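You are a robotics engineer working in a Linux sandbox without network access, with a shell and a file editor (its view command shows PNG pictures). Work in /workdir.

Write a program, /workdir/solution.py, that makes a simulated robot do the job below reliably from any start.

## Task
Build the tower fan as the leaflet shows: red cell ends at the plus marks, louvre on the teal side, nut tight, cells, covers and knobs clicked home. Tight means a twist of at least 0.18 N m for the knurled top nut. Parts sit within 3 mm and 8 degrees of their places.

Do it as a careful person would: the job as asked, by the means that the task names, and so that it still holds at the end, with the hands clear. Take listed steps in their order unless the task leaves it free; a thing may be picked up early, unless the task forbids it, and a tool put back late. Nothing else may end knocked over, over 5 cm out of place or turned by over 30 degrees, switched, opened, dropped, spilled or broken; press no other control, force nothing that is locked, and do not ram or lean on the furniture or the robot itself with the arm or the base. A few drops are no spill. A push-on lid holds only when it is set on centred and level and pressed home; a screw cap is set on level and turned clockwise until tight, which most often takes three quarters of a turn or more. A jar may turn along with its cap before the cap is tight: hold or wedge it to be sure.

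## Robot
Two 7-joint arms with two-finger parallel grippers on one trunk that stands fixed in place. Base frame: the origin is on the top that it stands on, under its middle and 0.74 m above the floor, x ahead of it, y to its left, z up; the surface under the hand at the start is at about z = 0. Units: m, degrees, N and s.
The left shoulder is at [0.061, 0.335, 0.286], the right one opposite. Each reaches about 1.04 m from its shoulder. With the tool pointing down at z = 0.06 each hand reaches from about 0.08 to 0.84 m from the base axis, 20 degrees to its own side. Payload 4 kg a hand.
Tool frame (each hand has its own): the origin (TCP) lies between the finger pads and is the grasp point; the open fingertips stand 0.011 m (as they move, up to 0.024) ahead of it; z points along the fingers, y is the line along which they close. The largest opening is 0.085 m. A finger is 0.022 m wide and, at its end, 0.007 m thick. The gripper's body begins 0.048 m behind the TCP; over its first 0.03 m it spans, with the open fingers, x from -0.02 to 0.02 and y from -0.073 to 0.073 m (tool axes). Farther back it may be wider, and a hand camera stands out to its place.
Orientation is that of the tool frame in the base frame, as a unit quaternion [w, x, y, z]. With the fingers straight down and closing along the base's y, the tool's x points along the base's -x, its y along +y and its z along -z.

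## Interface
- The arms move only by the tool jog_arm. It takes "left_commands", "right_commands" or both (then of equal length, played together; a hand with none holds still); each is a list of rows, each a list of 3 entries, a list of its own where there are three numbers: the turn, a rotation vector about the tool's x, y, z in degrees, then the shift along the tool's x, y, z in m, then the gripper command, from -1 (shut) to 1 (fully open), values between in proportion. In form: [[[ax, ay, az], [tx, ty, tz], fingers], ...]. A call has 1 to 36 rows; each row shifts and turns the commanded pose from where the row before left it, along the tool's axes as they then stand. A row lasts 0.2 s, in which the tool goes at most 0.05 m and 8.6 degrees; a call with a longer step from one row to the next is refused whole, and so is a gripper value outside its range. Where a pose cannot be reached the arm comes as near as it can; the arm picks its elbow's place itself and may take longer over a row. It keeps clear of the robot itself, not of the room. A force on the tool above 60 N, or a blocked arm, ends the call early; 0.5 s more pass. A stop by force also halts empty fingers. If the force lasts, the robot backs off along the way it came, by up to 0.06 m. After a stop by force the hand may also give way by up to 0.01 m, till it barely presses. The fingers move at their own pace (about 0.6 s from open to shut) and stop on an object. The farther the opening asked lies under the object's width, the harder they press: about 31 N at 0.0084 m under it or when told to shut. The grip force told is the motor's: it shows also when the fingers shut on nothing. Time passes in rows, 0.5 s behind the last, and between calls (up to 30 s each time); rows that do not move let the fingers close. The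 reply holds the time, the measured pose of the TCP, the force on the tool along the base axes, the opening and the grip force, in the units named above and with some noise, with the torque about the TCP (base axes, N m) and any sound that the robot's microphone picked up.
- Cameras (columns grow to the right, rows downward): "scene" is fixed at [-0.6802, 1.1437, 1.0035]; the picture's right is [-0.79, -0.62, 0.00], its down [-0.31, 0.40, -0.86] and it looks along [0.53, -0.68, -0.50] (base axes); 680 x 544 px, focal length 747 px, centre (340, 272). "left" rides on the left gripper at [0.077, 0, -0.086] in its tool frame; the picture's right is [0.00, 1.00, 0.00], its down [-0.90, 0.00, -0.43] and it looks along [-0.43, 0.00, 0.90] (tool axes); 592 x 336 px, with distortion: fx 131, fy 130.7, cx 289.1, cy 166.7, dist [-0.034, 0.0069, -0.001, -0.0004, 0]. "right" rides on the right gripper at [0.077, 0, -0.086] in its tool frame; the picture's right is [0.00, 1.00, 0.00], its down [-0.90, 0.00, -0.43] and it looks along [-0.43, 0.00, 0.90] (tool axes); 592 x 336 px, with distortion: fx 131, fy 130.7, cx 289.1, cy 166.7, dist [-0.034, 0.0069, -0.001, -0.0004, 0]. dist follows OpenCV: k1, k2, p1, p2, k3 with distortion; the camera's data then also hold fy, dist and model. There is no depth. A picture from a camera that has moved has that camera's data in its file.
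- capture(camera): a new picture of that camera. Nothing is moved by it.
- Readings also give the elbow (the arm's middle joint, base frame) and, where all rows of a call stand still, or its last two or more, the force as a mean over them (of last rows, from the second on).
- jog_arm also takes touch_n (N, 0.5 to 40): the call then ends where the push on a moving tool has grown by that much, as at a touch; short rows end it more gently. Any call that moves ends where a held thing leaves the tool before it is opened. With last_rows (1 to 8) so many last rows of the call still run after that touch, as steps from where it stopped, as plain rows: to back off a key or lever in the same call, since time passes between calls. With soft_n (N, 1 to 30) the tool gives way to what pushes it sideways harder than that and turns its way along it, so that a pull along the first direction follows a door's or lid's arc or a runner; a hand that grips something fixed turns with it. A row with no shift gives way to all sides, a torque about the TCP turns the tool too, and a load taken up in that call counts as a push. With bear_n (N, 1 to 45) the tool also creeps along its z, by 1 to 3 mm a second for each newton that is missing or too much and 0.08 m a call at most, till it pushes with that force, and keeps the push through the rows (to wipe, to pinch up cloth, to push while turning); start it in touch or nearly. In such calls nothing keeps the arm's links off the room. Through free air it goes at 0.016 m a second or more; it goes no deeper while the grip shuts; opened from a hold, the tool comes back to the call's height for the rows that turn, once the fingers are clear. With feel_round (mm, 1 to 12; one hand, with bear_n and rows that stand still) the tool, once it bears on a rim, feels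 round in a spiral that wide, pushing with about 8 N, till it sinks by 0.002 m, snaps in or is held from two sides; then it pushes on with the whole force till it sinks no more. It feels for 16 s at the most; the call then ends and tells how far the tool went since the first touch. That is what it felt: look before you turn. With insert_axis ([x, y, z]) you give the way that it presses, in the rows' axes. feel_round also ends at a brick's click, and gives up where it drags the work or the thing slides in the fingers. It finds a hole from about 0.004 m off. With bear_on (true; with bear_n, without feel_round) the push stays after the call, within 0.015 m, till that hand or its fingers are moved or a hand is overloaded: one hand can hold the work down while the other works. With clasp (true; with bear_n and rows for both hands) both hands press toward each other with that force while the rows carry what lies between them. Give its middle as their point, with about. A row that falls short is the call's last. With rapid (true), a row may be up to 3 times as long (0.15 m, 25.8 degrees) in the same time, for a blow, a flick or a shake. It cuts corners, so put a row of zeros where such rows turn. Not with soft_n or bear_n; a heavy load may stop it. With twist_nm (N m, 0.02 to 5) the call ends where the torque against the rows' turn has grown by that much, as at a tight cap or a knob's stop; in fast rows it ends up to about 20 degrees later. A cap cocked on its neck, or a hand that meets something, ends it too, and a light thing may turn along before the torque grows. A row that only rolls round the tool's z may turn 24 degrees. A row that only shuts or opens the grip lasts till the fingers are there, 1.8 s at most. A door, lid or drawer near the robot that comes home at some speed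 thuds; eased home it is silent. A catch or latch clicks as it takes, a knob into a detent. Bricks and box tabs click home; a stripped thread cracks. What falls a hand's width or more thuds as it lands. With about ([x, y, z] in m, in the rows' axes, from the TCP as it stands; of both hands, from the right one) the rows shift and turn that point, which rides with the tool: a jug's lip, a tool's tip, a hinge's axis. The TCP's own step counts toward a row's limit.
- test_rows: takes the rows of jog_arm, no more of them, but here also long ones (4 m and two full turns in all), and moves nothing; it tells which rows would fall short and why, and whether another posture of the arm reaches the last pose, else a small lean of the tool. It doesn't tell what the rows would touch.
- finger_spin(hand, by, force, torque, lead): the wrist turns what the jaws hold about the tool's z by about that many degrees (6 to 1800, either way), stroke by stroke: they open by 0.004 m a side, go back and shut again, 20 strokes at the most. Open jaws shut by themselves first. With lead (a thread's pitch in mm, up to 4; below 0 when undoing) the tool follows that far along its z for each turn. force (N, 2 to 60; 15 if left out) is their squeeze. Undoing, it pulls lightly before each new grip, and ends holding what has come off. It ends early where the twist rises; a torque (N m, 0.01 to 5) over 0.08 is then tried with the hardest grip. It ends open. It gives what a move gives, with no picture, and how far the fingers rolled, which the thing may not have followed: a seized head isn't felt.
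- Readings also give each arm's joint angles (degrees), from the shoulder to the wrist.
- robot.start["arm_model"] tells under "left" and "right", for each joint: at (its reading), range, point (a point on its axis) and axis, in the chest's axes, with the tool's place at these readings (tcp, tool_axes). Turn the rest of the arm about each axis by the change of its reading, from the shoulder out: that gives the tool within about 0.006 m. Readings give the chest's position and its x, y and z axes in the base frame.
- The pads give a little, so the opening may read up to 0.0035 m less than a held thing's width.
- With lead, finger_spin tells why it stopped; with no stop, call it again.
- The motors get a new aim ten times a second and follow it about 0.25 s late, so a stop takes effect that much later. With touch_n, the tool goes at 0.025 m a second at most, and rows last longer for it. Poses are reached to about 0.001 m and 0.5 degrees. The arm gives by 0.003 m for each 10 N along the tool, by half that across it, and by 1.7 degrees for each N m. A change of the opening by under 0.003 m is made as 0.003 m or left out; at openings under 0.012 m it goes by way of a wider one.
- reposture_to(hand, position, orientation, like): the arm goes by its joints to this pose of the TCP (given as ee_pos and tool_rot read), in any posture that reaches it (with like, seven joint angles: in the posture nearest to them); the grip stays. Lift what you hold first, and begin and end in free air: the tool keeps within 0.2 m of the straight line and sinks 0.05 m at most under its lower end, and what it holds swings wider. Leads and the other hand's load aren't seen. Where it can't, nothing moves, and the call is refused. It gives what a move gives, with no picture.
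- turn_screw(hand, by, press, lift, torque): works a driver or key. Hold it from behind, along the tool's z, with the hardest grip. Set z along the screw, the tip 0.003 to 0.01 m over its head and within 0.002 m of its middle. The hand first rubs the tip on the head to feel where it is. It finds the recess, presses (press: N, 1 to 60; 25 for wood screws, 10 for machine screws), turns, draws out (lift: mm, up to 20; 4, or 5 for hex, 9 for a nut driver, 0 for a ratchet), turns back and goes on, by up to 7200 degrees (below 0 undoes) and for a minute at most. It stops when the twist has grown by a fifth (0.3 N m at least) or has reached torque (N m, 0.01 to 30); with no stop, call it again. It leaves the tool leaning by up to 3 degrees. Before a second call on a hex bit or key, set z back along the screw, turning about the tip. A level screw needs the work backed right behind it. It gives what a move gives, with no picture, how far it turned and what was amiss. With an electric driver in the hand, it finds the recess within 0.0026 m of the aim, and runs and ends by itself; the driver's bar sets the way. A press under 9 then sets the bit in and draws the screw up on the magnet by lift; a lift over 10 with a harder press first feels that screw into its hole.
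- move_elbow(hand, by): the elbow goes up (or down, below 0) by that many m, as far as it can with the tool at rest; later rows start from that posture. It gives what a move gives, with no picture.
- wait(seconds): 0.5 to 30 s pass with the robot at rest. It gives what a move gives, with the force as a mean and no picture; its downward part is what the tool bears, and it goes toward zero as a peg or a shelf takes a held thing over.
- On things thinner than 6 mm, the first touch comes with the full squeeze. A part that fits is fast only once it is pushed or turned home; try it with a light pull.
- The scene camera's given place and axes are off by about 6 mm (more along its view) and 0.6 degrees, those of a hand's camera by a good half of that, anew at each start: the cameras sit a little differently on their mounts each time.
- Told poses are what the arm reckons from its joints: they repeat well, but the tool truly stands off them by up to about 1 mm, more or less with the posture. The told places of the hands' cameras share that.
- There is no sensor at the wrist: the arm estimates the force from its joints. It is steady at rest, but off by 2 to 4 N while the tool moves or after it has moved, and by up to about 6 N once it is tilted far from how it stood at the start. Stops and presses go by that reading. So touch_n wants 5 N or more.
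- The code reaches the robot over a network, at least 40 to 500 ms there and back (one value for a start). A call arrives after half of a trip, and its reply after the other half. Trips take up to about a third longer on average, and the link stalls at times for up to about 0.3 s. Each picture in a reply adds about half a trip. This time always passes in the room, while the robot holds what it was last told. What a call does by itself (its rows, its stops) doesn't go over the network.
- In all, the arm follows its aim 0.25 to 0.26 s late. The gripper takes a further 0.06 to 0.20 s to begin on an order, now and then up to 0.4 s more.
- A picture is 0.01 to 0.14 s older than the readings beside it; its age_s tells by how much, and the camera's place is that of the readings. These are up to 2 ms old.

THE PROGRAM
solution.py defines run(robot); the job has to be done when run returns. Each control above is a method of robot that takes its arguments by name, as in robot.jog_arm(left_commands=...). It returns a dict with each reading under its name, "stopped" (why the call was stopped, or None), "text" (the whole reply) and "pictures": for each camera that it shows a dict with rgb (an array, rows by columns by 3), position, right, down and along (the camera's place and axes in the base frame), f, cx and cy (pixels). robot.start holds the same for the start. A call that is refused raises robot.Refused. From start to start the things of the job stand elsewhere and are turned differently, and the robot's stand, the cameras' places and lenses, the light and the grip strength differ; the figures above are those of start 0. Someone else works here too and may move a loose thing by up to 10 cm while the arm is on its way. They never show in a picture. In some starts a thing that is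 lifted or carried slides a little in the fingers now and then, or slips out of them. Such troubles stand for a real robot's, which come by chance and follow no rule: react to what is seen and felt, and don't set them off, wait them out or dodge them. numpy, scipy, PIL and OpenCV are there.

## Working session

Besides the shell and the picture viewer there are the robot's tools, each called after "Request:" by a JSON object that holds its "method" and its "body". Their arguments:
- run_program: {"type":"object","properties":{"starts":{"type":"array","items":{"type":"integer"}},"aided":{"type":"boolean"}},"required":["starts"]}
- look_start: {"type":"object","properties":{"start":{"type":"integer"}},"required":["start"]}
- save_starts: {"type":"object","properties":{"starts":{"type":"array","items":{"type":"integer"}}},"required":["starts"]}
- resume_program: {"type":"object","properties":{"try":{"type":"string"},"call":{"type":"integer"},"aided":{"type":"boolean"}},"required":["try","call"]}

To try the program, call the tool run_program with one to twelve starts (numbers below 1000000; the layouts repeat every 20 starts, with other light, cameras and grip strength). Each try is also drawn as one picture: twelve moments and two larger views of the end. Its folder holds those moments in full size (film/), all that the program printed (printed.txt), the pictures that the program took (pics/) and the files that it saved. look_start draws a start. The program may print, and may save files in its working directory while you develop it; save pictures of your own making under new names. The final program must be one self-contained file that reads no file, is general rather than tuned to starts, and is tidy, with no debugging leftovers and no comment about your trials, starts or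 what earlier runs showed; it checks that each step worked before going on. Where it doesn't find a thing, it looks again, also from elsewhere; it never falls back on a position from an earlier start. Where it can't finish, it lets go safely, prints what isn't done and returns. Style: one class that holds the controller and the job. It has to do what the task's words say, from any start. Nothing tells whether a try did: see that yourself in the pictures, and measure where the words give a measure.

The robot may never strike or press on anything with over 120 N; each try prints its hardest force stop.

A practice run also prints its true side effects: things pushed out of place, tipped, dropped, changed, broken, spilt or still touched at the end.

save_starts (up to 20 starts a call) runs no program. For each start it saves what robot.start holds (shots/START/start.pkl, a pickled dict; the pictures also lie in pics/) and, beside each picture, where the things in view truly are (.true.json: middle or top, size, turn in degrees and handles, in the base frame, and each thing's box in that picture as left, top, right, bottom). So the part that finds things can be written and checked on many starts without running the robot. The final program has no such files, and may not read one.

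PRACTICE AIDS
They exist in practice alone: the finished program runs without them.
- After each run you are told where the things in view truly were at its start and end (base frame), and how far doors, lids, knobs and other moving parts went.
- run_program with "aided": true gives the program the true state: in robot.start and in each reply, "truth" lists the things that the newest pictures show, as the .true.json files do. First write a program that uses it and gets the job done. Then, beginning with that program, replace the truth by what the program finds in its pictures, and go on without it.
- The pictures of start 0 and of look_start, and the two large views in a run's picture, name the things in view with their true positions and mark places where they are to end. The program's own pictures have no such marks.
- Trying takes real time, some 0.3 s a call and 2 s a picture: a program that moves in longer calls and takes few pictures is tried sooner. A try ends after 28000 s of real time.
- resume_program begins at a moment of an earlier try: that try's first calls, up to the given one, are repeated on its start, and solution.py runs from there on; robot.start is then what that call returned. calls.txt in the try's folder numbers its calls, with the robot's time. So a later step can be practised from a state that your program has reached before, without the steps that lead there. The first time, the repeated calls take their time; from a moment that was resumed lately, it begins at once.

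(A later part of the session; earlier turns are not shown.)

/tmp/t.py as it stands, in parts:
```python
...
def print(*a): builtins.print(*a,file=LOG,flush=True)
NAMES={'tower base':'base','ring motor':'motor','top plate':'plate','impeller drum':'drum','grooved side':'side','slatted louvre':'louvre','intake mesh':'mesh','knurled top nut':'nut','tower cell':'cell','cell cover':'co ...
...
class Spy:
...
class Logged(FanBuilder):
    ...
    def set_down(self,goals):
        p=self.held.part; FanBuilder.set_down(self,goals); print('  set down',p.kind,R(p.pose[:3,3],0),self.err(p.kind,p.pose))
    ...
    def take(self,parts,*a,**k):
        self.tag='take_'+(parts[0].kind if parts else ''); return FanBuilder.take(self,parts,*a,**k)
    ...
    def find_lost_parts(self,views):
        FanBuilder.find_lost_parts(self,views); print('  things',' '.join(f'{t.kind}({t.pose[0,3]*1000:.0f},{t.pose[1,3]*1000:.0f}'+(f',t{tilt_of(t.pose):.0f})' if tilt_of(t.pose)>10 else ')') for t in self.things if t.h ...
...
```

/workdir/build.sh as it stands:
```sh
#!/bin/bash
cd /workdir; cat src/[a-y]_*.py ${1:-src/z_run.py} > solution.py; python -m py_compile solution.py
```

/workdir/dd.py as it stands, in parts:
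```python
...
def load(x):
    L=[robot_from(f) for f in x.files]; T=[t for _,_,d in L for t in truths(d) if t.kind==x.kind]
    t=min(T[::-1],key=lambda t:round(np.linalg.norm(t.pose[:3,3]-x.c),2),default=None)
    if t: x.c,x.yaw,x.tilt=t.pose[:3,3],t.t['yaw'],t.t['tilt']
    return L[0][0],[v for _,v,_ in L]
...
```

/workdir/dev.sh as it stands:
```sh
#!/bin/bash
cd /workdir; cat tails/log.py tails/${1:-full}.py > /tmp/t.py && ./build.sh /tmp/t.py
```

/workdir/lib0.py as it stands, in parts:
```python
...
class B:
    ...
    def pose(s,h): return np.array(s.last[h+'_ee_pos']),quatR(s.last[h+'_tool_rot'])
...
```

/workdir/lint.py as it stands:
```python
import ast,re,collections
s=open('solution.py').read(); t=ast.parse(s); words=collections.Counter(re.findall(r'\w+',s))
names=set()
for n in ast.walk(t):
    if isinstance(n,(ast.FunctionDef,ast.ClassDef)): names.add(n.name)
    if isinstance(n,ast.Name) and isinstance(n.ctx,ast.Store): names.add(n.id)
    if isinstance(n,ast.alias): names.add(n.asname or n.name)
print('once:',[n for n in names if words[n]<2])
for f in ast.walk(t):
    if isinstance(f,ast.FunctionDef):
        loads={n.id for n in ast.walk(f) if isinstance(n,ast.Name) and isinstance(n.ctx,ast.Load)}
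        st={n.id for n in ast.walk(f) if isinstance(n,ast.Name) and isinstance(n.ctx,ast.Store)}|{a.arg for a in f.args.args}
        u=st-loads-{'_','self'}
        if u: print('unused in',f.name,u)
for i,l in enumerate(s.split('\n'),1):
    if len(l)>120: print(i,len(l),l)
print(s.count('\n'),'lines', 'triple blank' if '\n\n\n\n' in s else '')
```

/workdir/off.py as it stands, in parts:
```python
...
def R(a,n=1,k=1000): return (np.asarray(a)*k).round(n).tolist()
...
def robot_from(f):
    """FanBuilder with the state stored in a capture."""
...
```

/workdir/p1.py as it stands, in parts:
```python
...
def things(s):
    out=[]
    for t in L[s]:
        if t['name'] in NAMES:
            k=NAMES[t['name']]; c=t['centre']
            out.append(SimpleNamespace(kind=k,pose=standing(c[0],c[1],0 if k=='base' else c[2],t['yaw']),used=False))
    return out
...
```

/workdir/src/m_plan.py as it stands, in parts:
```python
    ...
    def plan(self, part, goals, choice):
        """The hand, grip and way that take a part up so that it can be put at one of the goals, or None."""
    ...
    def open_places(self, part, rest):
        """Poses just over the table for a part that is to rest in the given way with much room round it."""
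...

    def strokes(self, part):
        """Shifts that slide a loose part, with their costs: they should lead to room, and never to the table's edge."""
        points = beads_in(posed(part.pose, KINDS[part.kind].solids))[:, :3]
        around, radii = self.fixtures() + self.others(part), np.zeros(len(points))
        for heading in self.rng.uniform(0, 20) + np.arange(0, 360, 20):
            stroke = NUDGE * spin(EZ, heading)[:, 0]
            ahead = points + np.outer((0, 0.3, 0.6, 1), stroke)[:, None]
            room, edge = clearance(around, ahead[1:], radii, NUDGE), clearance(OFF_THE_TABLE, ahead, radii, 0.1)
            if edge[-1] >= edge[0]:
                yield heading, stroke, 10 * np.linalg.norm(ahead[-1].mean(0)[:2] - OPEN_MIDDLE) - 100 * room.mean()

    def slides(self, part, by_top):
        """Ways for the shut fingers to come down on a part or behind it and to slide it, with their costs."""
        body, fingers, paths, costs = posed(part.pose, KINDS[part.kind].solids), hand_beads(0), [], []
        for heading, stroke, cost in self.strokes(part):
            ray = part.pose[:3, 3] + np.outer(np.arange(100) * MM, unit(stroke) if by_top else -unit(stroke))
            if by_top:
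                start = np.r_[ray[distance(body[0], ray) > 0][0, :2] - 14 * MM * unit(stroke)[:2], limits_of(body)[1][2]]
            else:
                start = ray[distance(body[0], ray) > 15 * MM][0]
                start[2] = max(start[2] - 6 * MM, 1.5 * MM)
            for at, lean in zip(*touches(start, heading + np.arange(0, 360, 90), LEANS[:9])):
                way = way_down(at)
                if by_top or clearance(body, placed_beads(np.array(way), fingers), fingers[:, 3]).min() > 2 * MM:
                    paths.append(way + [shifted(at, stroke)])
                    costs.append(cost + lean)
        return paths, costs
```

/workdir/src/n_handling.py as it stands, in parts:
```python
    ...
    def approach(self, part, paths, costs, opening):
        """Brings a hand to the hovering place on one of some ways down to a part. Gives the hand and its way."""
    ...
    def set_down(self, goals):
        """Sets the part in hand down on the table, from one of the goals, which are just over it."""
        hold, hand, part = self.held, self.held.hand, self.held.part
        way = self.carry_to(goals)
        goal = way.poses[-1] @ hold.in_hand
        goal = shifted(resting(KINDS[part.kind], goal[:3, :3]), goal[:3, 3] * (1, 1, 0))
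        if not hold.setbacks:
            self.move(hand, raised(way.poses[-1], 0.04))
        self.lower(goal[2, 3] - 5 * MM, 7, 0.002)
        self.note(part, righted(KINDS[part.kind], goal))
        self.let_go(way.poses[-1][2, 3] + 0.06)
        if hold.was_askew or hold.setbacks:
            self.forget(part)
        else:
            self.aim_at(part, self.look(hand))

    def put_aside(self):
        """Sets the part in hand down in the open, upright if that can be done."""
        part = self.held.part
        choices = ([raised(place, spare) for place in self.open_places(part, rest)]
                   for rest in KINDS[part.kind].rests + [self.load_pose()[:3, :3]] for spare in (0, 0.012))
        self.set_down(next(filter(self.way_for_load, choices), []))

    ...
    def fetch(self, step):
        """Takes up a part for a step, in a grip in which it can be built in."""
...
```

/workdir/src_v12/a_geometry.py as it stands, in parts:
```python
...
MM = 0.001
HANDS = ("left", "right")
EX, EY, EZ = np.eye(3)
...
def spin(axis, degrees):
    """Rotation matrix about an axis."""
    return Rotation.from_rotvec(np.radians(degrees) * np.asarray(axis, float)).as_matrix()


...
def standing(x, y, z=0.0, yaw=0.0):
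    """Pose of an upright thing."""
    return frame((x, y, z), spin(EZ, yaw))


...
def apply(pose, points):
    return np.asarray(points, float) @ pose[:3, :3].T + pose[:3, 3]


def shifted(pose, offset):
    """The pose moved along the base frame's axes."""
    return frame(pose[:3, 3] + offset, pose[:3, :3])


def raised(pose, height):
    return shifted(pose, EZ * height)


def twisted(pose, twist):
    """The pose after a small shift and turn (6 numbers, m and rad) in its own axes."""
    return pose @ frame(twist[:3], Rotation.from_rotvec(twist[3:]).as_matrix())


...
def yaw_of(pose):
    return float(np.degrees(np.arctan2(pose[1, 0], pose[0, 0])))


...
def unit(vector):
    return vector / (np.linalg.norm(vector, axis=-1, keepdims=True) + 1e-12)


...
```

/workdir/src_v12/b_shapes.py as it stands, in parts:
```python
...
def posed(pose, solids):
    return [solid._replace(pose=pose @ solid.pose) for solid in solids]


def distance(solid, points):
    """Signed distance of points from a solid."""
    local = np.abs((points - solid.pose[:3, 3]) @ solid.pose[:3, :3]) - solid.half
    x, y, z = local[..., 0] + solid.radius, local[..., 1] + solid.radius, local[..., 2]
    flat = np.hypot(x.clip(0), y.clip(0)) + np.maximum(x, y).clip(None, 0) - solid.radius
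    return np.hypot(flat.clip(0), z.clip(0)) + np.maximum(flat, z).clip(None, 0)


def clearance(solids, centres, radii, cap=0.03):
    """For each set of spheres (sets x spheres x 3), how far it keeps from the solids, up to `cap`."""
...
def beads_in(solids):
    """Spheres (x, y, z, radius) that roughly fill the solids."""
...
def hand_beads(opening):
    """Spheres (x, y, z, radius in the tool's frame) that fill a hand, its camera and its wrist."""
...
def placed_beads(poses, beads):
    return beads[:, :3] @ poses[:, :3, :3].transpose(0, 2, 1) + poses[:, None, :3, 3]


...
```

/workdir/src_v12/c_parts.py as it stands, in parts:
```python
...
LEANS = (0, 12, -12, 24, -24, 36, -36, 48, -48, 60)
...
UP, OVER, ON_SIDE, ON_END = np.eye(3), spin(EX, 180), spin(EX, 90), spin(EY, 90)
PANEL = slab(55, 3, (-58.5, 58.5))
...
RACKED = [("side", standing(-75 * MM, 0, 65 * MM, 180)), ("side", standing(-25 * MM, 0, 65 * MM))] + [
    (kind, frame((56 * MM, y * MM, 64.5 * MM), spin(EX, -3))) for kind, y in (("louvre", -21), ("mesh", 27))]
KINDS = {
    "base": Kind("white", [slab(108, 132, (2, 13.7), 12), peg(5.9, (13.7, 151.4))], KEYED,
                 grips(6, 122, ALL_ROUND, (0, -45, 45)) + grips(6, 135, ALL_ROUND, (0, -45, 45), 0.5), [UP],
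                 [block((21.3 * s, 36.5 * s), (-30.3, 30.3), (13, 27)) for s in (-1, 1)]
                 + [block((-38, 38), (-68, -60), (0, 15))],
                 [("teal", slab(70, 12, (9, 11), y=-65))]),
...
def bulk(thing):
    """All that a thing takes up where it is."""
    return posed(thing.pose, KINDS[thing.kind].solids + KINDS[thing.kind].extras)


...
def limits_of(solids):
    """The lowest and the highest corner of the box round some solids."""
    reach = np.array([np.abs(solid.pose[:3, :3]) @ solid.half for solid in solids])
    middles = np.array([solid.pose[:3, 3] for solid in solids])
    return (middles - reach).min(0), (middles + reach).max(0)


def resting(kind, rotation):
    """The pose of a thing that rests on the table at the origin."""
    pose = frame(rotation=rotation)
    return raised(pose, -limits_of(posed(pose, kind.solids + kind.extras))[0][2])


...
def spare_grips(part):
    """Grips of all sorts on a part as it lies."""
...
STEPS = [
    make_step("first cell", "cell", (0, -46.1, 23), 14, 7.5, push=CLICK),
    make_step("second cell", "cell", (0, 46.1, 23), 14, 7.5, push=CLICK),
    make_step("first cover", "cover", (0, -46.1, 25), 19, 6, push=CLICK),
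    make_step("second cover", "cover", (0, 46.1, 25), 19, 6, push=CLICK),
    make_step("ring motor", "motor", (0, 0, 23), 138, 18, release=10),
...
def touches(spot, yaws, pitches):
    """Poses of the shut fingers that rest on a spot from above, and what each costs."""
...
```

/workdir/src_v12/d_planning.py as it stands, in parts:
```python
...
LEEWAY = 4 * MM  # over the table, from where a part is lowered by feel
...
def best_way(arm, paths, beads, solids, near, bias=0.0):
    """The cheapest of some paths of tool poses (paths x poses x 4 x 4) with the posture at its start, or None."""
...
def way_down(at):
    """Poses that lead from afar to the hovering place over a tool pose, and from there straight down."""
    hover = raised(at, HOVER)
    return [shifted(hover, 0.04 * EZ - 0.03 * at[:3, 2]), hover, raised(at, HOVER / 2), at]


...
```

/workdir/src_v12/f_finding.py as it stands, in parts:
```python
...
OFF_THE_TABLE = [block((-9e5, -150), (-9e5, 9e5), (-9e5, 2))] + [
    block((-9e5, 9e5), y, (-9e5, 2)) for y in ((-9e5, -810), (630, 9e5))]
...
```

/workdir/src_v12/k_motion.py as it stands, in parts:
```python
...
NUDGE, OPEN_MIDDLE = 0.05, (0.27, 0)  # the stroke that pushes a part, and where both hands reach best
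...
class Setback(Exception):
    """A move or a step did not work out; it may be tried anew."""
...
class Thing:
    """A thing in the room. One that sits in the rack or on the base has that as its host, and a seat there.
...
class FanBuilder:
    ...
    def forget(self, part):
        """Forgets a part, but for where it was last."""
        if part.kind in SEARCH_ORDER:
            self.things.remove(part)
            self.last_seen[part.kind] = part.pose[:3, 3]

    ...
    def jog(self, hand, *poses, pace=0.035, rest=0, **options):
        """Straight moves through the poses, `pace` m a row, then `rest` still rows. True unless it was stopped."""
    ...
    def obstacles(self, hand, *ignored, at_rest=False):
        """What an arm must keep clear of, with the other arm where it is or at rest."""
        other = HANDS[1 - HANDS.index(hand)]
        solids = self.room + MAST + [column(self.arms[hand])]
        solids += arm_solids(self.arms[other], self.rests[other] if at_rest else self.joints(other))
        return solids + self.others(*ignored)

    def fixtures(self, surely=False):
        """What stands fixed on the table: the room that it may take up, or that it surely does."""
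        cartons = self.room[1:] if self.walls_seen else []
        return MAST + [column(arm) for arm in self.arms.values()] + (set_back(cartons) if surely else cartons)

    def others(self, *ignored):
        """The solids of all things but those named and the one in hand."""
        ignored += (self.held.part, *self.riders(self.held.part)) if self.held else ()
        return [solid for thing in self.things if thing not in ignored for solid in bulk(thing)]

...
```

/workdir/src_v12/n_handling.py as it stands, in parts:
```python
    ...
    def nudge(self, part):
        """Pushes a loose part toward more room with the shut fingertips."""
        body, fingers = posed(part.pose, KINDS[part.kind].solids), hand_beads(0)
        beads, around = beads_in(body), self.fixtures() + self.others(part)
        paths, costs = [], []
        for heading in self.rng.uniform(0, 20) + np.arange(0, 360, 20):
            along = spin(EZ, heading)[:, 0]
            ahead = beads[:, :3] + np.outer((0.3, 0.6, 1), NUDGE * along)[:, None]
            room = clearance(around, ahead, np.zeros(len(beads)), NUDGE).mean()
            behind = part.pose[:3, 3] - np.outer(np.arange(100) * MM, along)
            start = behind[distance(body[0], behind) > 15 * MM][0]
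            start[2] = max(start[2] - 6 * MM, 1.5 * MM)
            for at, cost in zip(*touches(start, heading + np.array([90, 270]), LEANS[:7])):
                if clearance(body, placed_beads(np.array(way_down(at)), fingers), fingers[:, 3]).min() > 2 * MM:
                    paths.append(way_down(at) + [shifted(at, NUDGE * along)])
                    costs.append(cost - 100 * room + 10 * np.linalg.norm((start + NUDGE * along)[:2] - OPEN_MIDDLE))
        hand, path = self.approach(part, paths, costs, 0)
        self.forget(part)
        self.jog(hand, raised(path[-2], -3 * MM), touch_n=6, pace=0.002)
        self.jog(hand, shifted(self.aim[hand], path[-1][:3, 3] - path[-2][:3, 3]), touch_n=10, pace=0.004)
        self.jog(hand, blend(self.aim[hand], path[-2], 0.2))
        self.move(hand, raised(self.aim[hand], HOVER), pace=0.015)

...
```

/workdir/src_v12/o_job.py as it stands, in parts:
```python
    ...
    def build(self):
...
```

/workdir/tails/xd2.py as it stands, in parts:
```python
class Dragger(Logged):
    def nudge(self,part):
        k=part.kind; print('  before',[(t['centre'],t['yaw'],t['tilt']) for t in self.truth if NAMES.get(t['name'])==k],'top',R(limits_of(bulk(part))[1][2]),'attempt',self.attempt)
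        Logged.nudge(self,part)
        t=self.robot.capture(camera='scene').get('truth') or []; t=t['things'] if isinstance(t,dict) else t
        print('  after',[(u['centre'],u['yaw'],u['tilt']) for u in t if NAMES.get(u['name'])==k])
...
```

```bash
cd /workdir && export OMP_NUM_THREADS=1 OPENBLAS_NUM_THREADS=1 && python - <<'E'
import pickle,glob
d=pickle.load(open('runs/051_start268/cap_0175_take_mesh.pkl','rb')); t=d['truth']; t=t['things'] if isinstance(t,dict) else t
for u in t:
    if 'carton' in u['name'] or 'leaflet' in u['name']: print({k:u[k] for k in u if k in('name','centre','size','yaw')})
E
cp src_v12/n_handling.py src_v12/m_plan.py src/ && python - <<'E'
p='src/n_handling.py'; s=open(p).read()
old=s[s.index("        body, fingers = posed(part.pose, KINDS[part.kind].solids), hand_beads(0)"):s.index("        self.forget(part)\n        self.jog(hand, raised(path[-2], -3 * MM)")]
s=s.replace(old,"        hand, path = self.approach(part, *self.pushes(part), 0)\n")
open(p,'w').write(s)
p='src/m_plan.py'; s=open(p).read()
s+='''
    def strokes(self, part):
        """Lines along which to push a loose part, with their costs. They lead to room, never to the table's edge."""
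        middle, points = part.pose[:3, 3], beads_in(posed(part.pose, KINDS[part.kind].solids))[:, :3]
        around, radii = self.fixtures(surely=True) + self.others(part), np.zeros(len(points))
        for heading in self.rng.uniform(0, 20) + np.arange(0, 360, 20):
            along, across = spin(EZ, heading).T[:2]
            ahead = points + np.outer((0, 0.3, 0.6, 1), NUDGE * along)[:, None]
            room, edge = clearance(around, ahead[1:], radii, NUDGE), clearance(OFF_THE_TABLE, ahead, radii, 0.1)
            cost = 20 * np.linalg.norm((middle + NUDGE * along)[:2] - OPEN_MIDDLE) - 300 * room.mean()
            for aside in (0, 0.4, -0.4) if edge[-1] >= edge[0] else ():
                yield middle + aside * ((points - middle) @ across).max() * across, heading, cost + 4 * abs(aside)

    def pushes(self, part):
        """Ways for the shut fingers to come down behind a part and push it, with their costs."""
        body, fingers, paths, costs = posed(part.pose, KINDS[part.kind].solids), hand_beads(0), [], []
        for through, heading, cost in self.strokes(part):
            along = spin(EZ, heading)[:, 0]
            behind = through - np.outer(np.arange(100) * MM, along)
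            start = behind[distance(body[0], behind) > 13 * MM][0]
            start[2] = max(start[2] - 6 * MM, 1.5 * MM)
            for at, lean in zip(*touches(start, heading + np.arange(0, 360, 90), LEANS[:9])):
                if clearance(body, placed_beads(np.array(way_down(at)), fingers), fingers[:, 3]).min() > 2 * MM:
                    paths.append(way_down(at) + [shifted(at, NUDGE * along)])
                    costs.append(cost + lean)
        return paths, costs
'''
open(p,'w').write(s)
E
cat > /tmp/z.py <<'E'
exec(open('/workdir/off.py').read())
rng=np.random.default_rng(int(sys.argv[1]))
F=[sorted(glob.glob(r+'/cap*take_mesh*'))[0] for r in sorted(glob.glob('runs/03[12]_start*')) if glob.glob(r+'/cap*take_mesh*')]
step=next(x for x in STEPS if x.name=='mesh')
def pushed(m,path,s,wall):
    """quasi-static push by the fingertip beads, with walls"""
    f=hand_beads(0); p=m.pose.copy(); c2=0.036**2; obst=[o for o in s.others(m) if limits_of([o])[0][2]<0.003]
    rim=np.array([(x,0,z) for x in (-.0275,.0275) for z in np.linspace(-.0585,.0585,9)]+[(0,0,z) for z in (-.0585,.0585)])
    def apply_push(p,q,d):
        r=(q-p[:3,3])[:2]; t=np.array([-r[1],r[0]]); A=np.eye(2)+np.outer(t,t)/c2; F=np.linalg.solve(A,d[:2]); w=t@F/c2
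        return twisted(p,np.r_[F,0,0,0,w])
    def normal_push(p,q,n,depth):
        r=(q-p[:3,3])[:2]; k=r[0]*n[1]-r[1]*n[0]; f=depth/(1+k*k/c2); return twisted(p,np.r_[f*n[:2],0,0,0,f*k/c2])
    st=(path[-1][:3,3]-path[-2][:3,3]); B=placed_beads(path[-2][None],f)[0]; low=B[(B[:,2]-f[:,3]<0.0045)]; low[:,2]=p[2,3]
    for k in range(50):
        low=low+st/50
        body=posed(p,[PANEL])[0]; d=distance(body,low)-0.003; i=np.argmin(d)
        if d[i]<0:
            g=np.array([distance(body,low[i]+e*1e-4)-distance(body,low[i]-e*1e-4) for e in (EX,EY)]+[0]); n=-unit(g+1e-12)
            u=unit(st); dirn=unit(n+np.clip(u@np.cross(EZ,n)/max(u@n,1e-3),-.5,.5)*np.cross(EZ,n))
            p=normal_push(p,low[i]+n*.003,dirn,-d[i]/(dirn@n))
        for _ in range(3):
            Q=apply(p,rim); j=np.argmax(Q[:,0])
            if Q[j,0]>wall: p=normal_push(p,Q[j],-EX,Q[j,0]-wall)
            for o in obst:
                dd=distance(o,Q*(1,1,0)+o.pose[2,3]*EZ)-0.001; j=np.argmin(dd)
                if dd[j]<0:
                    q=Q[j]*(1,1,0)+o.pose[2,3]*EZ; g=np.array([distance(o,q+e*1e-3)-distance(o,q-e*1e-3) for e in (EX,EY)]+[0])
                    if np.linalg.norm(g)>1e-5: p=normal_push(p,Q[j],unit(g),min(-dd[j],.001))
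    return p
for f in F[int(sys.argv[1])::2]:
    s,v,d=robot_from(f); m=next(t for t in s.things if t.kind=='mesh' and not t.step); y0=m.pose[1,3]; m.host=None; m.inspected=True
    for rep in range(1):
        for _ in range(500):
            y=y0+rng.uniform(-.12,.1); wall=min(limits_of([w])[0][0] for w in s.room[1:] if abs(w.pose[1,3]-y)<0.07)+0.006
            p=standing(0,y,0,rng.normal(0,8))@resting(KINDS['mesh'],ON_SIDE)
            p[0,3]=wall-limits_of(posed(p,[PANEL]))[1][0]-rng.uniform(0,.005); m.pose=p
            b=beads_in(bulk(m))
            if clearance(s.others(m),b[None,:,:3],np.zeros(len(b)))[0]>0.004: break
        seat=raised(s.base.pose@step.seat,step.release); out=[R(m.pose[:2,3],0)]; t=time.time()
        for n in range(8):
            if s.plan(m,[seat],KINDS['mesh'].grips): out.append('DIRECT'); break
            if s.plan(m,s.open_places(m,ON_SIDE),spare_grips(m)): out.append('SPARE'); break
            P,C=s.pushes(m)
            W=[w for w in (best_way(s.arms[h],P,hand_beads(0),s.obstacles(h,m,at_rest=True),s.rests[h],np.array(C)) for h in HANDS) if w]
            if not W: out.append('NOWAY'); break
            w=min(W,key=lambda w:w.cost); st=w.poses[-1][:3,3]-w.poses[-2][:3,3]; b=m.pose; m.pose=pushed(m,w.poses,s,wall)
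            out.append('%d,%d>%d,%d,%d'%(*R(st[:2],0),*R((m.pose-b)[:2,3],0),yaw_of(m.pose)))
        print(f[5:17],*out,round(time.time()-t),flush=True)
E
timeout 250 python /tmp/z.py 0 > /tmp/z0.txt 2>&1 & timeout 250 python /tmp/z.py 1 > /tmp/z1.txt 2>&1; wait; cat /tmp/z0.txt /tmp/z1.txt
```

```text
031_start161 [406.0, -381.0] -3,-50>0,0,-1 -11,-49>-1,0,-1 31,39>11,0,-1 NOWAY 6
Traceback (most recent call last):
  File "/tmp/z.py", line 47, in <module>
    w=min(W,key=lambda w:w.cost); st=w.poses[-1][:3,3]-w.poses[-2][:3,3]; b=m.pose; m.pose=pushed(m,w.poses,s,wall)
                                                                                           ~~~~~~^^^^^^^^^^^^^^^^^^
  File "/tmp/z.py", line 17, in pushed
    body=posed(p,[PANEL])[0]; d=distance(body,low)-0.003; i=np.argmin(d)
                                                            ~~~~~~~~~^^^
ValueError: attempt to get argmin of an empty sequence
Traceback (most recent call last):
  File "/tmp/z.py", line 47, in <module>
    w=min(W,key=lambda w:w.cost); st=w.poses[-1][:3,3]-w.poses[-2][:3,3]; b=m.pose; m.pose=pushed(m,w.poses,s,wall)
                                                                                           ~~~~~~^^^^^^^^^^^^^^^^^^
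  File "/tmp/z.py", line 17, in pushed
    body=posed(p,[PANEL])[0]; d=distance(body,low)-0.003; i=np.argmin(d)
                                                            ~~~~~~~~~^^^
ValueError: attempt to get argmin of an empty sequence
```

```bash
cd /workdir && export OMP_NUM_THREADS=1 OPENBLAS_NUM_THREADS=1 && sed -i 's/low=B\[(B\[:,2\]-f\[:,3\]<0.0045)\]/z=B[:,2]-f[:,3]; low=B[z<z.min()+0.002]/' /tmp/z.py; python - <<'E'
import pickle,glob,json
for f in glob.glob('shots/*/*.true.json')[:1]+glob.glob('shots/8/pics/*true.json')[:3]:
    t=json.load(open(f)); t=t['things'] if isinstance(t,dict) else t
    for u in t:
        if 'carton' in u['name'] or 'leaflet' in u['name']: print(f,{k:u[k] for k in u if k in('name','centre','size','yaw')})
E
timeout 250 python /tmp/z.py 0 > /tmp/z0.txt 2>&1 & timeout 250 python /tmp/z.py 1 > /tmp/z1.txt 2>&1; wait; cat /tmp/z0.txt /tmp/z1.txt
```

```text
031_start161 [406.0, -381.0] -3,-50>0,0,-1 -11,-49>0,0,-1 31,39>10,0,-1 NOWAY 6
031_start163 [450.0, -598.0] -6,50>-1,0,-4 -7,49>-1,0,-4 -10,49>-1,0,-4 -9,49>-1,0,-4 0,50>0,0,-4 -9,49>-1,0,-4 -14,48>0,0,-4 -14,48>0,0,-4 14
031_start165 [447.0, -387.0] -17,47>-1,0,7 -14,48>-1,0,7 -8,49>0,0,7 -6,50>-1,0,7 -13,48>-1,0,7 -7,49>0,0,7 -6,50>-1,0,7 -19,46>-1,0,7 14
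031_start167 [469.0, -332.0] -14,-48>0,0,-4 9,49>0,0,-4 8,49>0,0,-4 7,50>0,0,-4 3,50>0,0,-4 2,50>0,0,-4 6,50>0,0,-4 2,50>0,0,-4 14
031_start169 [448.0, -548.0] -21,45>-1,0,-4 -6,50>0,0,-4 -16,47>-1,0,-4 -14,48>1,0,-4 -18,47>-1,0,-4 -21,45>-1,0,-4 -13,48>2,0,-4 -20,46>-2,0,-4 14
031_start171 [399.0, -569.0] 3,50>0,0,8 -8,49>-1,0,8 0,50>0,0,8 -5,50>0,0,8 -11,49>-1,0,8 -12,49>-1,0,8 -4,50>0,0,8 -8,49>-1,0,8 14
032_start173 [450.0, -627.0] -13,48>0,0,-5 -21,45>-1,0,-5 -24,44>-2,0,-5 -10,49>0,0,-5 -19,46>-1,0,-5 -13,48>2,0,-5 -19,46>-1,0,-5 -23,45>0,0,-5 11
032_start175 [464.0, -176.0] 1,50>0,0,-3 2,50>0,0,-3 -10,49>-1,0,-3 -3,50>1,0,-3 -8,49>1,0,-3 3,50>0,0,-3 4,50>0,0,-3 -6,50>1,0,-3 12
032_start177 [447.0, -601.0] -15,-48>-1,0,-10 -8,-49>-1,0,-10 -10,-49>-1,0,-10 -5,50>-1,0,-10 -12,-49>-1,0,-10 -9,-49>-1,0,-10 -20,-46>-1,0,-10 -10,-49>-1,0,-10 13
032_start179 [444.0, -576.0] -7,49>-1,0,10 -4,50>0,0,10 -10,49>-1,0,10 -3,50>0,0,10 23,44>7,1,10 0,50>-1,0,10 -8,49>-4,-1,10 1,50>0,0,10 11
032_start181 [407.0, -469.0] -5,50>0,0,0 -5,50>0,0,0 -17,47>0,0,0 -11,49>0,0,0 -13,48>0,0,0 -5,50>0,0,0 -5,50>0,0,0 -10,49>0,0,0 11
032_start183 [450.0, -531.0] -6,50>-1,0,3 -7,49>-1,0,3 -10,49>-1,0,3 -9,49>1,0,3 0,50>0,0,3 -9,49>0,0,3 -14,48>0,0,3 -14,48>0,0,3 10
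031_start162 [451.0, -569.0] -6,50>-1,0,6 -18,47>-1,0,6 -23,45>-1,0,6 -17,47>0,0,6 -12,49>0,0,6 -15,48>-1,0,6 -8,49>0,0,6 -10,49>-1,0,6 13
031_start164 [456.0, -545.0] -3,50>0,0,0 -10,-49>0,0,0 -2,50>0,0,0 -10,-49>0,0,0 23,44>3,0,0 3,50>0,0,0 7,50>0,0,0 5,50>0,0,0 14
031_start166 [455.0, -676.0] 3,50>0,0,-4 9,49>1,0,-4 0,50>0,0,-4 -5,50>0,0,-4 7,50>1,0,-4 5,50>0,0,-4 -4,50>0,0,-4 -8,49>0,0,-4 10
031_start168 [453.0, -638.0] -15,48>0,0,0 -6,50>-1,0,0 -21,45>-1,0,0 -11,49>0,0,0 -17,47>-1,0,0 -24,44>0,0,0 -17,47>-1,0,0 -18,47>-1,0,0 11
031_start170 [399.0, -525.0] 34,37>5,1,7 3,50>0,0,7 0,50>0,0,7 -5,50>0,0,7 -5,50>0,0,7 1,50>0,0,7 -9,49>-1,0,7 -11,49>0,0,7 13
031_start172 [403.0, -208.0] -1,50>0,0,0 -1,50>0,0,0 -3,50>0,0,0 -1,50>0,0,0 -6,50>0,0,0 -12,49>0,0,0 -2,50>0,0,0 -11,49>0,0,0 14
032_start174 [354.0, -528.0] -6,50>-1,0,1 -5,50>-1,0,1 -17,47>-1,0,1 -15,48>1,0,1 -5,50>-1,0,1 -20,46>0,0,1 -11,49>-1,0,1 -9,49>0,0,1 14
032_start176 [457.0, -552.0] -14,48>0,0,0 -7,50>-1,0,0 -15,48>-1,0,0 -16,47>0,0,0 -15,48>-1,0,0 -20,46>1,0,0 -20,46>1,0,0 -9,49>0,0,0 11
032_start178 [457.0, -555.0] -3,50>0,0,-2 1,50>0,0,-2 5,50>0,0,-2 -4,50>0,0,-2 -5,50>0,0,-2 1,50>0,0,-2 3,50>0,0,-2 -14,48>-1,0,-2 10
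032_start180 [407.0, -469.0] -9,49>0,0,-1 -11,49>0,0,-1 -7,50>0,0,-1 0,50>1,0,-1 -13,48>0,0,-1 -7,49>0,0,-1 -12,49>1,0,-1 -11,49>0,0,-1 10
032_start182 [454.0, -523.0] -16,47>-1,0,2 -10,49>-1,0,2 -6,50>1,0,2 -5,50>0,0,2 -5,50>0,0,2 -7,50>0,0,2 -11,49>0,0,2 -18,47>0,0,2 11
032_start184 [444.0, -332.0] DIRECT 0
```

```bash
cd /workdir && export OMP_NUM_THREADS=1 OPENBLAS_NUM_THREADS=1 && sed -i 's/return twisted(p,np.r_\[f\*n\[:2\],0,0,0,f\*k\/c2\])/return frame(p[:3,3]+f*n*(1,1,0),spin(EZ,np.degrees(f*k\/c2))@p[:3,:3])/' /tmp/z.py; grep -n "def normal_push" -A1 /tmp/z.py; python - <<'E'
import pickle
d=pickle.load(open('runs/051_start268/cap_0175_take_mesh.pkl','rb')); t=d['truth']; t=t['things'] if isinstance(t,dict) else t
print([u['name'] for u in t])
import glob
for f in glob.glob('runs/051_start268/cap*survey*'):
    d=pickle.load(open(f,'rb')); t=d['truth']; t=t['things'] if isinstance(t,dict) else t
    for u in t:
        if 'carton of l' in u['name']: print(u); raise SystemExit
E
timeout 250 python /tmp/z.py 0 > /tmp/z0.txt 2>&1 & timeout 250 python /tmp/z.py 1 > /tmp/z1.txt 2>&1; wait; cat /tmp/z0.txt /tmp/z1.txt
```

```text
12:    def normal_push(p,q,n,depth):
13-        r=(q-p[:3,3])[:2]; k=r[0]*n[1]-r[1]*n[0]; f=depth/(1+k*k/c2); return frame(p[:3,3]+f*n*(1,1,0),spin(EZ,np.degrees(f*k/c2))@p[:3,:3])
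['tower base', 'ring motor', 'top plate', 'impeller drum', 'impeller drum', 'impeller drum', 'grooved side', 'grooved side', 'slatted louvre', 'intake mesh', 'knurled top nut', 'tower cell', 'cell cover', 'fluted knob', 'tower cell', 'cell cover']
031_start161 [406.0, -381.0] -3,-50>-3,-43,-1 -7,50>-6,42,1 2,-50>1,-43,0 0,50>-3,41,11 29,41>-41,6,-47 0,50>-5,31,-58 -37,-33>-32,-29,-58 NOWAY 16
031_start163 [450.0, -598.0] -6,50>-5,43,-1 -7,49>-6,42,0 10,-49>9,-42,-1 -9,49>-8,41,1 0,50>0,43,2 -9,49>-8,42,5 -14,48>-12,41,7 4,50>3,42,9 16
031_start165 [447.0, -387.0] -17,47>-15,44,-13 -3,-50>-3,-43,-12 DIRECT 5
031_start167 [469.0, -332.0] -14,-48>-12,-45,17 9,49>-5,43,23 8,49>-4,41,29 -11,49>-9,42,29 DIRECT 10
031_start169 [448.0, -548.0] -21,45>-10,40,-18 DIRECT 2
031_start171 [399.0, -569.0] 3,50>1,43,7 -8,49>-7,42,7 0,50>0,42,7 28,41>-67,-7,-82 -40,31>-15,14,-58 NOWAY 12
032_start173 [450.0, -627.0] -13,48>-11,45,-21 DIRECT 2
032_start175 [464.0, -176.0] 1,50>1,43,-3 -15,48>-12,44,-19 DIRECT 4
032_start177 [447.0, -601.0] -15,-48>-13,-44,11 8,49>7,41,12 -26,-43>-12,-16,35 SPARE 9
032_start179 [444.0, -576.0] -7,49>-6,43,14 -4,50>-4,43,15 24,44>4,34,22 3,-50>-5,-6,25 NOWAY 10
032_start181 [407.0, -469.0] -5,50>-7,43,-7 -5,50>-4,42,-5 0,-50>0,-43,-6 -11,49>-9,45,-22 -4,-50>-4,-42,-22 SPARE 13
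032_start183 [450.0, -531.0] -6,50>-5,43,3 -7,49>-6,43,5 -10,49>-9,42,7 -9,49>-8,42,9 0,-50>0,-46,20 -26,43>-22,37,21 SPARE 13
031_start162 [451.0, -569.0] -6,50>-6,43,8 -18,47>-15,44,-13 DIRECT 4
031_start164 [456.0, -545.0] -3,50>1,43,-1 10,49>2,42,0 15,48>0,40,0 24,-44>0,-40,0 6,50>0,42,0 30,-40>-2,-49,-2 7,50>2,43,0 12,-48>0,-41,0 14
031_start166 [455.0, -676.0] 3,50>7,43,0 9,49>2,43,-1 0,50>-2,43,0 12,48>0,41,0 7,50>0,42,0 5,50>0,43,0 -13,-48>-11,-40,-1 -8,49>-7,42,-2 13
031_start168 [453.0, -638.0] -15,48>-12,46,-18 DIRECT 2
031_start170 [399.0, -525.0] 34,37>-45,-8,-30 DIRECT 2
031_start172 [403.0, -208.0] -1,50>-1,43,0 -1,50>-1,43,2 -3,50>-3,43,4 -18,47>-15,40,3 -6,50>-5,43,5 -12,49>-10,41,8 19,-46>15,-36,15 -11,49>-9,42,16 15
032_start174 [354.0, -528.0] -6,50>-5,43,2 -22,45>-13,41,-16 -32,39>-15,17,-42 DIRECT 6
032_start176 [457.0, -552.0] -14,48>-14,46,-16 -23,44>-14,17,-36 DIRECT 4
032_start178 [457.0, -555.0] -3,50>-5,43,9 1,50>0,43,9 5,50>2,42,6 29,41>5,30,1 NOWAY 9
032_start180 [407.0, -469.0] -9,49>-11,44,-15 -6,-50>-5,-42,-14 -7,50>-5,41,-12 17,47>12,38,-13 -4,-50>-3,-43,-14 -7,49>-2,42,-17 -5,-50>-4,-43,-18 DIRECT 13
032_start182 [454.0, -523.0] -16,47>-12,45,-18 -27,42>-14,17,-39 DIRECT 5
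032_start184 [444.0, -332.0] DIRECT 0
```

```bash
cd /workdir && export OMP_NUM_THREADS=1 OPENBLAS_NUM_THREADS=1 && python - <<'E'
p='src/m_plan.py'; s=open(p).read()
s=s.replace('''            for aside in (0, 0.4, -0.4) if edge[-1] >= edge[0] else ():
                yield middle + aside * ((points - middle) @ across).max() * across, heading, cost + 4 * abs(aside)
''','''            for aside in asides if edge[-1] >= edge[0] else ():
                yield middle + aside * ((points - middle) @ across).max() * across, heading, cost + 2 * abs(aside)
''').replace('''np.zeros(len(points))
        for heading''','''np.zeros(len(points))
        asides = (0, 0.35, -0.35, 0.7, -0.7) if part.kind in dict(RACKED) else (0,)
        for heading''')
open(p,'w').write(s)
E
sed -i 's/for n in range(8)/for n in range(6)/' /tmp/z.py
timeout 280 python /tmp/z.py 0 > /tmp/z0.txt 2>&1 & timeout 280 python /tmp/z.py 1 > /tmp/z1.txt 2>&1; wait; cat /tmp/z0.txt /tmp/z1.txt
```

```text
031_start161 [406.0, -381.0] -20,-46>-15,-40,17 -11,-49>-4,-32,22 2,-50>-7,-42,30 SPARE 11
031_start163 [450.0, -598.0] -27,-42>-11,-36,21 DIRECT 4
031_start165 [447.0, -387.0] -17,-47>-13,-41,26 SPARE 5
031_start167 [469.0, -332.0] -20,46>-15,39,-21 -8,49>-2,34,-23 -9,49>-3,34,-28 DIRECT 10
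031_start169 [448.0, -548.0] -28,-41>-11,-36,20 DIRECT 3
031_start171 [399.0, -569.0] -15,48>-14,44,-10 9,49>8,42,-7 0,50>0,42,-5 12,48>3,37,-11 -7,-50>-6,-43,-11 5,50>4,44,-14 16
032_start173 [450.0, -627.0] -28,41>-12,33,-22 DIRECT 3
032_start175 [464.0, -176.0] -16,47>-15,43,-24 DIRECT 3
032_start177 [447.0, -601.0] -30,-40>-14,-36,16 DIRECT 3
032_start179 [444.0, -576.0] -7,49>-6,43,14 -4,50>-4,43,15 24,44>-5,38,36 NOWAY 11
032_start181 [407.0, -469.0] -21,45>-18,39,-19 SPARE 4
032_start183 [450.0, -531.0] -6,50>-5,43,3 -7,49>-6,43,5 -10,49>-9,42,7 -25,43>-18,41,-8 DIRECT 11
031_start162 [451.0, -569.0] -23,44>-12,39,-21 DIRECT 4
031_start164 [456.0, -545.0] -30,-40>-13,-33,17 -39,-31>-16,-10,42 DIRECT 6
031_start166 [455.0, -676.0] 3,50>7,43,0 9,49>2,43,-1 0,50>-2,43,0 -5,50>-6,43,-6 -11,49>-12,46,-19 5,50>5,39,-6 13
031_start168 [453.0, -638.0] -30,40>-12,31,-19 DIRECT 2
031_start170 [399.0, -525.0] -34,-37>-8,-25,21 DIRECT 3
031_start172 [403.0, -208.0] -1,50>-1,43,0 -1,50>-1,43,2 -3,50>-3,43,4 -18,47>-15,40,3 -6,50>-5,43,5 6,50>5,39,-11 19
032_start174 [354.0, -528.0] -23,44>-16,38,-19 DIRECT 3
032_start176 [457.0, -552.0] -30,40>-15,32,-17 -23,44>-13,16,-36 DIRECT 6
032_start178 [457.0, -555.0] -15,-48>-15,-42,20 DIRECT 3
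032_start180 [407.0, -469.0] -9,49>-11,45,-14 -23,-44>-6,-36,5 -11,-49>-5,-46,28 SPARE 10
032_start182 [454.0, -523.0] -31,39>-12,30,-18 -39,31>-17,11,-46 DIRECT 6
032_start184 [444.0, -332.0] DIRECT 0
```

```bash
cd /workdir && ./build.sh && python lint.py; cat > tails/mesh.py <<'E'
class Short(Logged):
    def persist(self,name,*a):
        if name=='top plate': raise Setback('stop')
        return Logged.persist(self,name,*a)
    def recover(self):
        if self.attempt>3: raise KeyboardInterrupt
        return Logged.recover(self)
def run(robot):
    s=Short(Spy(robot))
    try: s.build(); print('END',s.robot.calls,s.state['clock'])
    except KeyboardInterrupt: print('GAVE UP')
    except Exception: print(traceback.format_exc())
E
./dev.sh mesh
```

```text
once: ['run']
2264 lines 
```

Request:
{"method": "run_program", "body": {"starts": [264,268], "aided": true}}

```text
start 264: the program ran to its end; ended at 1087 s after 501 calls; force stops 0; side effects: none; picture: runs/054_start264/film.png
truly, at the start (base frame, m): tower base middle [0.217, -0.185, 0.076], turned 169.0 degrees; ring motor middle [0.367, -0.19, 0.009], turned -141.0 degrees; top plate middle [0.074, -0.567, 0.011], turned -121.0 degrees; impeller drum middle [0.342, 0.206, 0.016], turned -101.0 degrees; impeller drum middle [0.215, 0.324, 0.016], turned -114.0 degrees; impeller drum middle [0.421, 0.381, 0.016], turned -134.0 degrees; grooved side middle [0.35, -0.328, 0.065], turned 119.0 degrees; grooved side middle [0.374, -0.372, 0.065], turned -61.0 degrees; slatted louvre middle [0.394, -0.453, 0.065], turned -61.0 degrees; intake mesh middle [0.436, -0.43, 0.065], turned -61.0 degrees; knurled top nut middle [0.122, -0.382, 0.01], turned -11.0 degrees;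 cell cover middle [0.282, 0.109, 0.011], turned -105.0 degrees; fluted knob middle [0.18, -0.45, 0.007], turned -158.0 degrees; tower cell middle [0.244, -0.007, 0.009], turned -99.0 degrees; cell cover middle [0.2, 0.193, 0.011], turned -52.0 degrees; fluted knob middle [0.279, -0.437, 0.007], turned 161.0 degrees
truly, at the end (base frame, m): tower base middle [0.218, -0.185, 0.076], turned 169.0 degrees; ring motor middle [0.217, -0.185, 0.023], turned -165.0 degrees; top plate middle [0.074, -0.567, 0.011], turned -121.0 degrees; impeller drum middle [0.218, -0.185, 0.048], turned -132.0 degrees; impeller drum middle [0.218, -0.185, 0.08], turned -111.0 degrees; impeller drum middle [0.218, -0.185, 0.112], turned 139.0 degrees; grooved side middle [0.189, -0.179, 0.073], turned 169.0 degrees; grooved side middle [0.246, -0.19, 0.073], turned -11.0 degrees; slatted louvre middle [0.223, -0.163, 0.073], turned -11.0 degrees; intake mesh middle [0.213, -0.207, 0.073], turned 169.0 degrees; knurled top nut middle [0.122, -0.382, 0.01], turned -11.0 degrees; cell cover middle [0.209, -0.23, 0.025], turned 169.0 degrees; fluted knob middle [0.18, -0.45, 0.007], turned -158.0 degrees; cell cover middle [0.227, -0.14, 0.025], turned -11.0 degrees; fluted knob middle [0.279, -0.437, 0.007], turned 161.0 degrees; slotted block middle [0.386, -0.394, 0.012], turned -61.0 degrees

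start 268: the program ran to its end; ended at 1206 s after 592 calls; force stops 0; side effects: none; picture: runs/054_start268/film.png
truly, at the start (base frame, m): tower base middle [0.394, -0.263, 0.076], turned -162.0 degrees; ring motor middle [0.381, -0.069, 0.009], turned 136.0 degrees; impeller drum middle [0.374, 0.095, 0.016], turned 161.0 degrees; grooved side middle [0.342, -0.398, 0.065], turned 84.0 degrees; grooved side middle [0.337, -0.448, 0.065], turned -96.0 degrees; slatted louvre middle [0.306, -0.526, 0.065], turned -96.0 degrees; intake mesh middle [0.354, -0.531, 0.065], turned -96.0 degrees; knurled top nut middle [0.167, -0.496, 0.01], turned -175.0 degrees; tower cell middle [0.252, -0.142, 0.009], turned 94.0 degrees; cell cover middle [0.116, 0.182, 0.011], turned 131.0 degrees; fluted knob middle [0.252, -0.596, 0.007], turned 152.0 degrees; tower cell middle [0.306, -0.109, 0.009], turned -107.0 degrees; cell cover middle [0.395, 0.232, 0.011], turned -2.0 degrees; fluted knob middle [0.213, -0.7, 0.007], turned 106.0 degrees; carton of louvres middle [0.593, -0.525, 0.085], turned -89.0 degrees; tower fan leaflet middle [0.589, -0.19, 0.133], turned -88.0 degrees
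truly, at the end (base frame, m): tower base middle [0.384, -0.238, 0.076], turned -162.0 degrees; ring motor middle [0.384, -0.237, 0.023], turned 133.0 degrees; top plate middle [0.117, -0.18, 0.011], turned -91.0 degrees; impeller drum middle [0.384, -0.237, 0.048], turned -115.0 degrees; impeller drum middle [0.384, -0.237, 0.08], turned 164.0 degrees; impeller drum middle [0.385, -0.237, 0.112], turned 7.0 degrees; grooved side middle [0.357, -0.247, 0.073], turned -162.0 degrees; grooved side middle [0.412, -0.229, 0.073], turned 18.0 degrees; slatted louvre middle [0.378, -0.216, 0.073], turned 18.0 degrees; intake mesh middle [0.391, -0.259, 0.073], turned 19.0 degrees; knurled top nut middle [0.167, -0.496, 0.01], turned -175.0 degrees; cell cover middle [0.37, -0.194, 0.025], turned 18.0 degrees; fluted knob middle [0.252, -0.596, 0.007], turned 152.0 degrees; cell cover middle [0.398, -0.281, 0.025], turned -162.0 degrees; fluted knob middle [0.213, -0.7, 0.007], turned 106.0 degrees; slotted block middle [0.334, -0.472, 0.012], turned -97.0 degrees
```

```bash
cd /workdir; for d in runs/054*; do echo $d; sed -n '/^== mesh/,$p' $d/log.txt | cut -c1-170 | grep -v "^  hold\|^  rack\|^  tower\|^  things\|jog_arm {} "; done
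```

```text
runs/054_start264
== mesh call 468 clock 1022.1 cpu 111
  aim 471 mesh [0.76, 0.87] [] moved [-1.0, 0.4, -0.5] err [-1.6, 0.1, 0.0] yaw -0.7 tilt 2.7/3
  grasp right pitch 21 / 24 [434.0, -430.0, 65.0] w 55.0 71.0 cost 0.8
  home 72.5
  # 486 jog_arm {'touch_n': 8} [214.5, -201.9, 166.6] z 104.7 F [-2.1, -1.7, 2.5] Tz 0.3 w 0.0547 | 
  # 496 jog_arm {'touch_n': 14} [208.9, -208.1, 157.1] z None F [-1.8, -2.1, 2.9] Tz 0.01 w 0.0 |  TOUCH
  pressed mesh 14 excess 0.0 clicked False
Not done: top plate, nut, first knob, second knob
END 501 1086.8
runs/054_start268
== mesh call 560 clock 1146.7 cpu 145
  aim 563 mesh [0.78, 0.72] [] moved [-0.2, 0.6, -0.5] err [0.1, -0.6, -0.4] yaw -0.2 tilt 2.9/3
  grasp right pitch -3 / 0 [354.0, -532.0, 65.0] w 55.0 71.0 cost 0.4
  home 72.5
  # 577 jog_arm {'touch_n': 8} [391.2, -261.1, 160.3] z 102.4 F [0.3, 0.6, 1.7] Tz 0.38 w 0.0548 | 
  # 587 jog_arm {'touch_n': 14} [388.4, -265.0, 156.6] z None F [0.1, -1.0, 2.0] Tz 0.18 w 0.0 |  TOUCH
  pressed mesh 14 excess -0.3 clicked False
Not done: top plate, nut, first knob, second knob
END 592 1206.1
```

```bash
cd /workdir && cat > tails/xd.py <<'E'
def experiment(s):
    s.__class__=Dragger
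    step=next(x for x in STEPS if x.name=='mesh'); get=lambda:next(t for t in s.things if t.kind=='mesh')
    goals=[standing(0.392,-0.665,LEEWAY,yaw)@resting(KINDS['mesh'],ON_SIDE) for yaw in (0,180)]
    print('take',s.take([get()],goals,spare=True)); s.set_down(goals)
    room=s.room
    for k in range(2):
        m=get(); s.strokes=lambda part:[(part.pose[:3,3],0,0)]
        s.nudge(m); del s.strokes
        t=s.robot.capture(camera='scene')['truth']; t=t['things'] if isinstance(t,dict) else t
        u=next(u for u in t if NAMES.get(u['name'])=='mesh'); s.things.append(Thing('mesh',standing(*u['centre'][:2],0,u['yaw'])@resting(KINDS['mesh'],ON_SIDE),inspected=True))
    s.forget(get()); print('AT THE WALL'); s.find_lost_parts([])
    for attempt in range(2):
        s.attempt=attempt
        try:
            if attempt: s.recover()
            s.fetch(step); print('FETCHED',attempt,s.robot.calls); s.put_aside(); break
        except Setback as e: print('setback',e)
E
(sed -n '1,6p' tails/drag.py; cat tails/xd.py tails/res.py) > tails/xd2.py; ./dev.sh xd2
```

```text
(no output)
```

Request:
{"method": "resume_program", "body": {"try": "051_start268", "call": 171, "aided": true}}

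```text
start 268: the program ran to its end; ended at 424 s after 19 calls; force stops 0; side effects: none; picture: runs/055_start268/film.png
truly, at the start (base frame, m): tower base middle [0.394, -0.263, 0.076], turned -162.0 degrees; ring motor middle [0.381, -0.069, 0.009], turned 136.0 degrees; impeller drum middle [0.374, 0.095, 0.016], turned 161.0 degrees; grooved side middle [0.342, -0.398, 0.065], turned 84.0 degrees; grooved side middle [0.337, -0.448, 0.065], turned -96.0 degrees; slatted louvre middle [0.306, -0.526, 0.065], turned -96.0 degrees; intake mesh middle [0.354, -0.531, 0.065], turned -96.0 degrees; knurled top nut middle [0.167, -0.496, 0.01], turned -175.0 degrees; tower cell middle [0.252, -0.142, 0.009], turned 94.0 degrees; cell cover middle [0.116, 0.182, 0.011], turned 131.0 degrees; fluted knob middle [0.252, -0.596, 0.007], turned 152.0 degrees; tower cell middle [0.306, -0.109, 0.009], turned -107.0 degrees; cell cover middle [0.395, 0.232, 0.011], turned -2.0 degrees; fluted knob middle [0.213, -0.7, 0.007], turned 106.0 degrees; carton of louvres middle [0.593, -0.525, 0.085], turned -89.0 degrees; tower fan leaflet middle [0.589, -0.19, 0.133], turned -88.0 degrees
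truly, at the end (base frame, m): tower base middle [0.389, -0.239, 0.076], turned -162.0 degrees; ring motor middle [0.381, -0.069, 0.009], turned 136.0 degrees; impeller drum middle [0.374, 0.095, 0.016], turned 161.0 degrees; impeller drum middle [0.111, 0.105, 0.016], turned 80.0 degrees; grooved side middle [0.342, -0.398, 0.065], turned 84.0 degrees; grooved side middle [0.337, -0.448, 0.065], turned -96.0 degrees; slatted louvre middle [0.307, -0.526, 0.065], turned -96.0 degrees; intake mesh middle [0.392, -0.666, 0.002], turned 0.0 degrees; knurled top nut middle [0.167, -0.496, 0.01], turned -175.0 degrees; tower cell middle [0.252, -0.142, 0.009], turned 94.0 degrees; cell cover middle [0.116, 0.182, 0.011], turned 131.0 degrees; fluted knob middle [0.252, -0.596, 0.007], turned 152.0 degrees; tower cell middle [0.306, -0.109, 0.009], turned -107.0 degrees; cell cover middle [0.395, 0.232, 0.011], turned -2.0 degrees; fluted knob middle [0.213, -0.7, 0.007], turned 106.0 degrees; carton of covers middle [0.599, -0.715, 0.055], turned -88.0 degrees
```

```bash
cd /workdir; for d in runs/055*; do echo $d; cut -c1-170 $d/log.txt | grep -v "^  hold\|^  rack\|^  tower\|^  things\|jog_arm {} "; done
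```

```text
runs/055_start268
  aim 5 mesh [0.94] [] moved [1.3, 0.6, 0.0] err [1.0, 0.1, -0.5] yaw -0.1 tilt 90.1/90
  grasp right pitch -24 / -66 [424.0, -619.0, 2.0] w 55.0 71.0 cost 2.5
take True
  # 15 jog_arm {'touch_n': 7} [391.6, -669.4, 23.0] z 2.4 F [0.4, 1.4, 1.0] Tz 0.26 w 0.0548 |  TOUCH
  set down mesh [392.0, -665.0, 2.0] err [-31.0, -46.0, -0.5] yaw -6.0 tilt 90.0/90
Traceback (most recent call last):
  File "solution.py", line 2403, in run
    experiment(s)
    ~~~~~~~~~~^^^
  File "solution.py", line 2383, in experiment
    m=get(); s.strokes=lambda part:[(part.pose[:3,3],0,0)]
  File "solution.py", line 2378, in <lambda>
    step=next(x for x in STEPS if x.name=='mesh'); get=lambda:next(t for t in s.things if t.kind=='mesh')
                                                              ~~~~^^^^^^^^^^^^^^^^^^^^^^^^^^^^^^^^^^^^^^^
StopIteration
```

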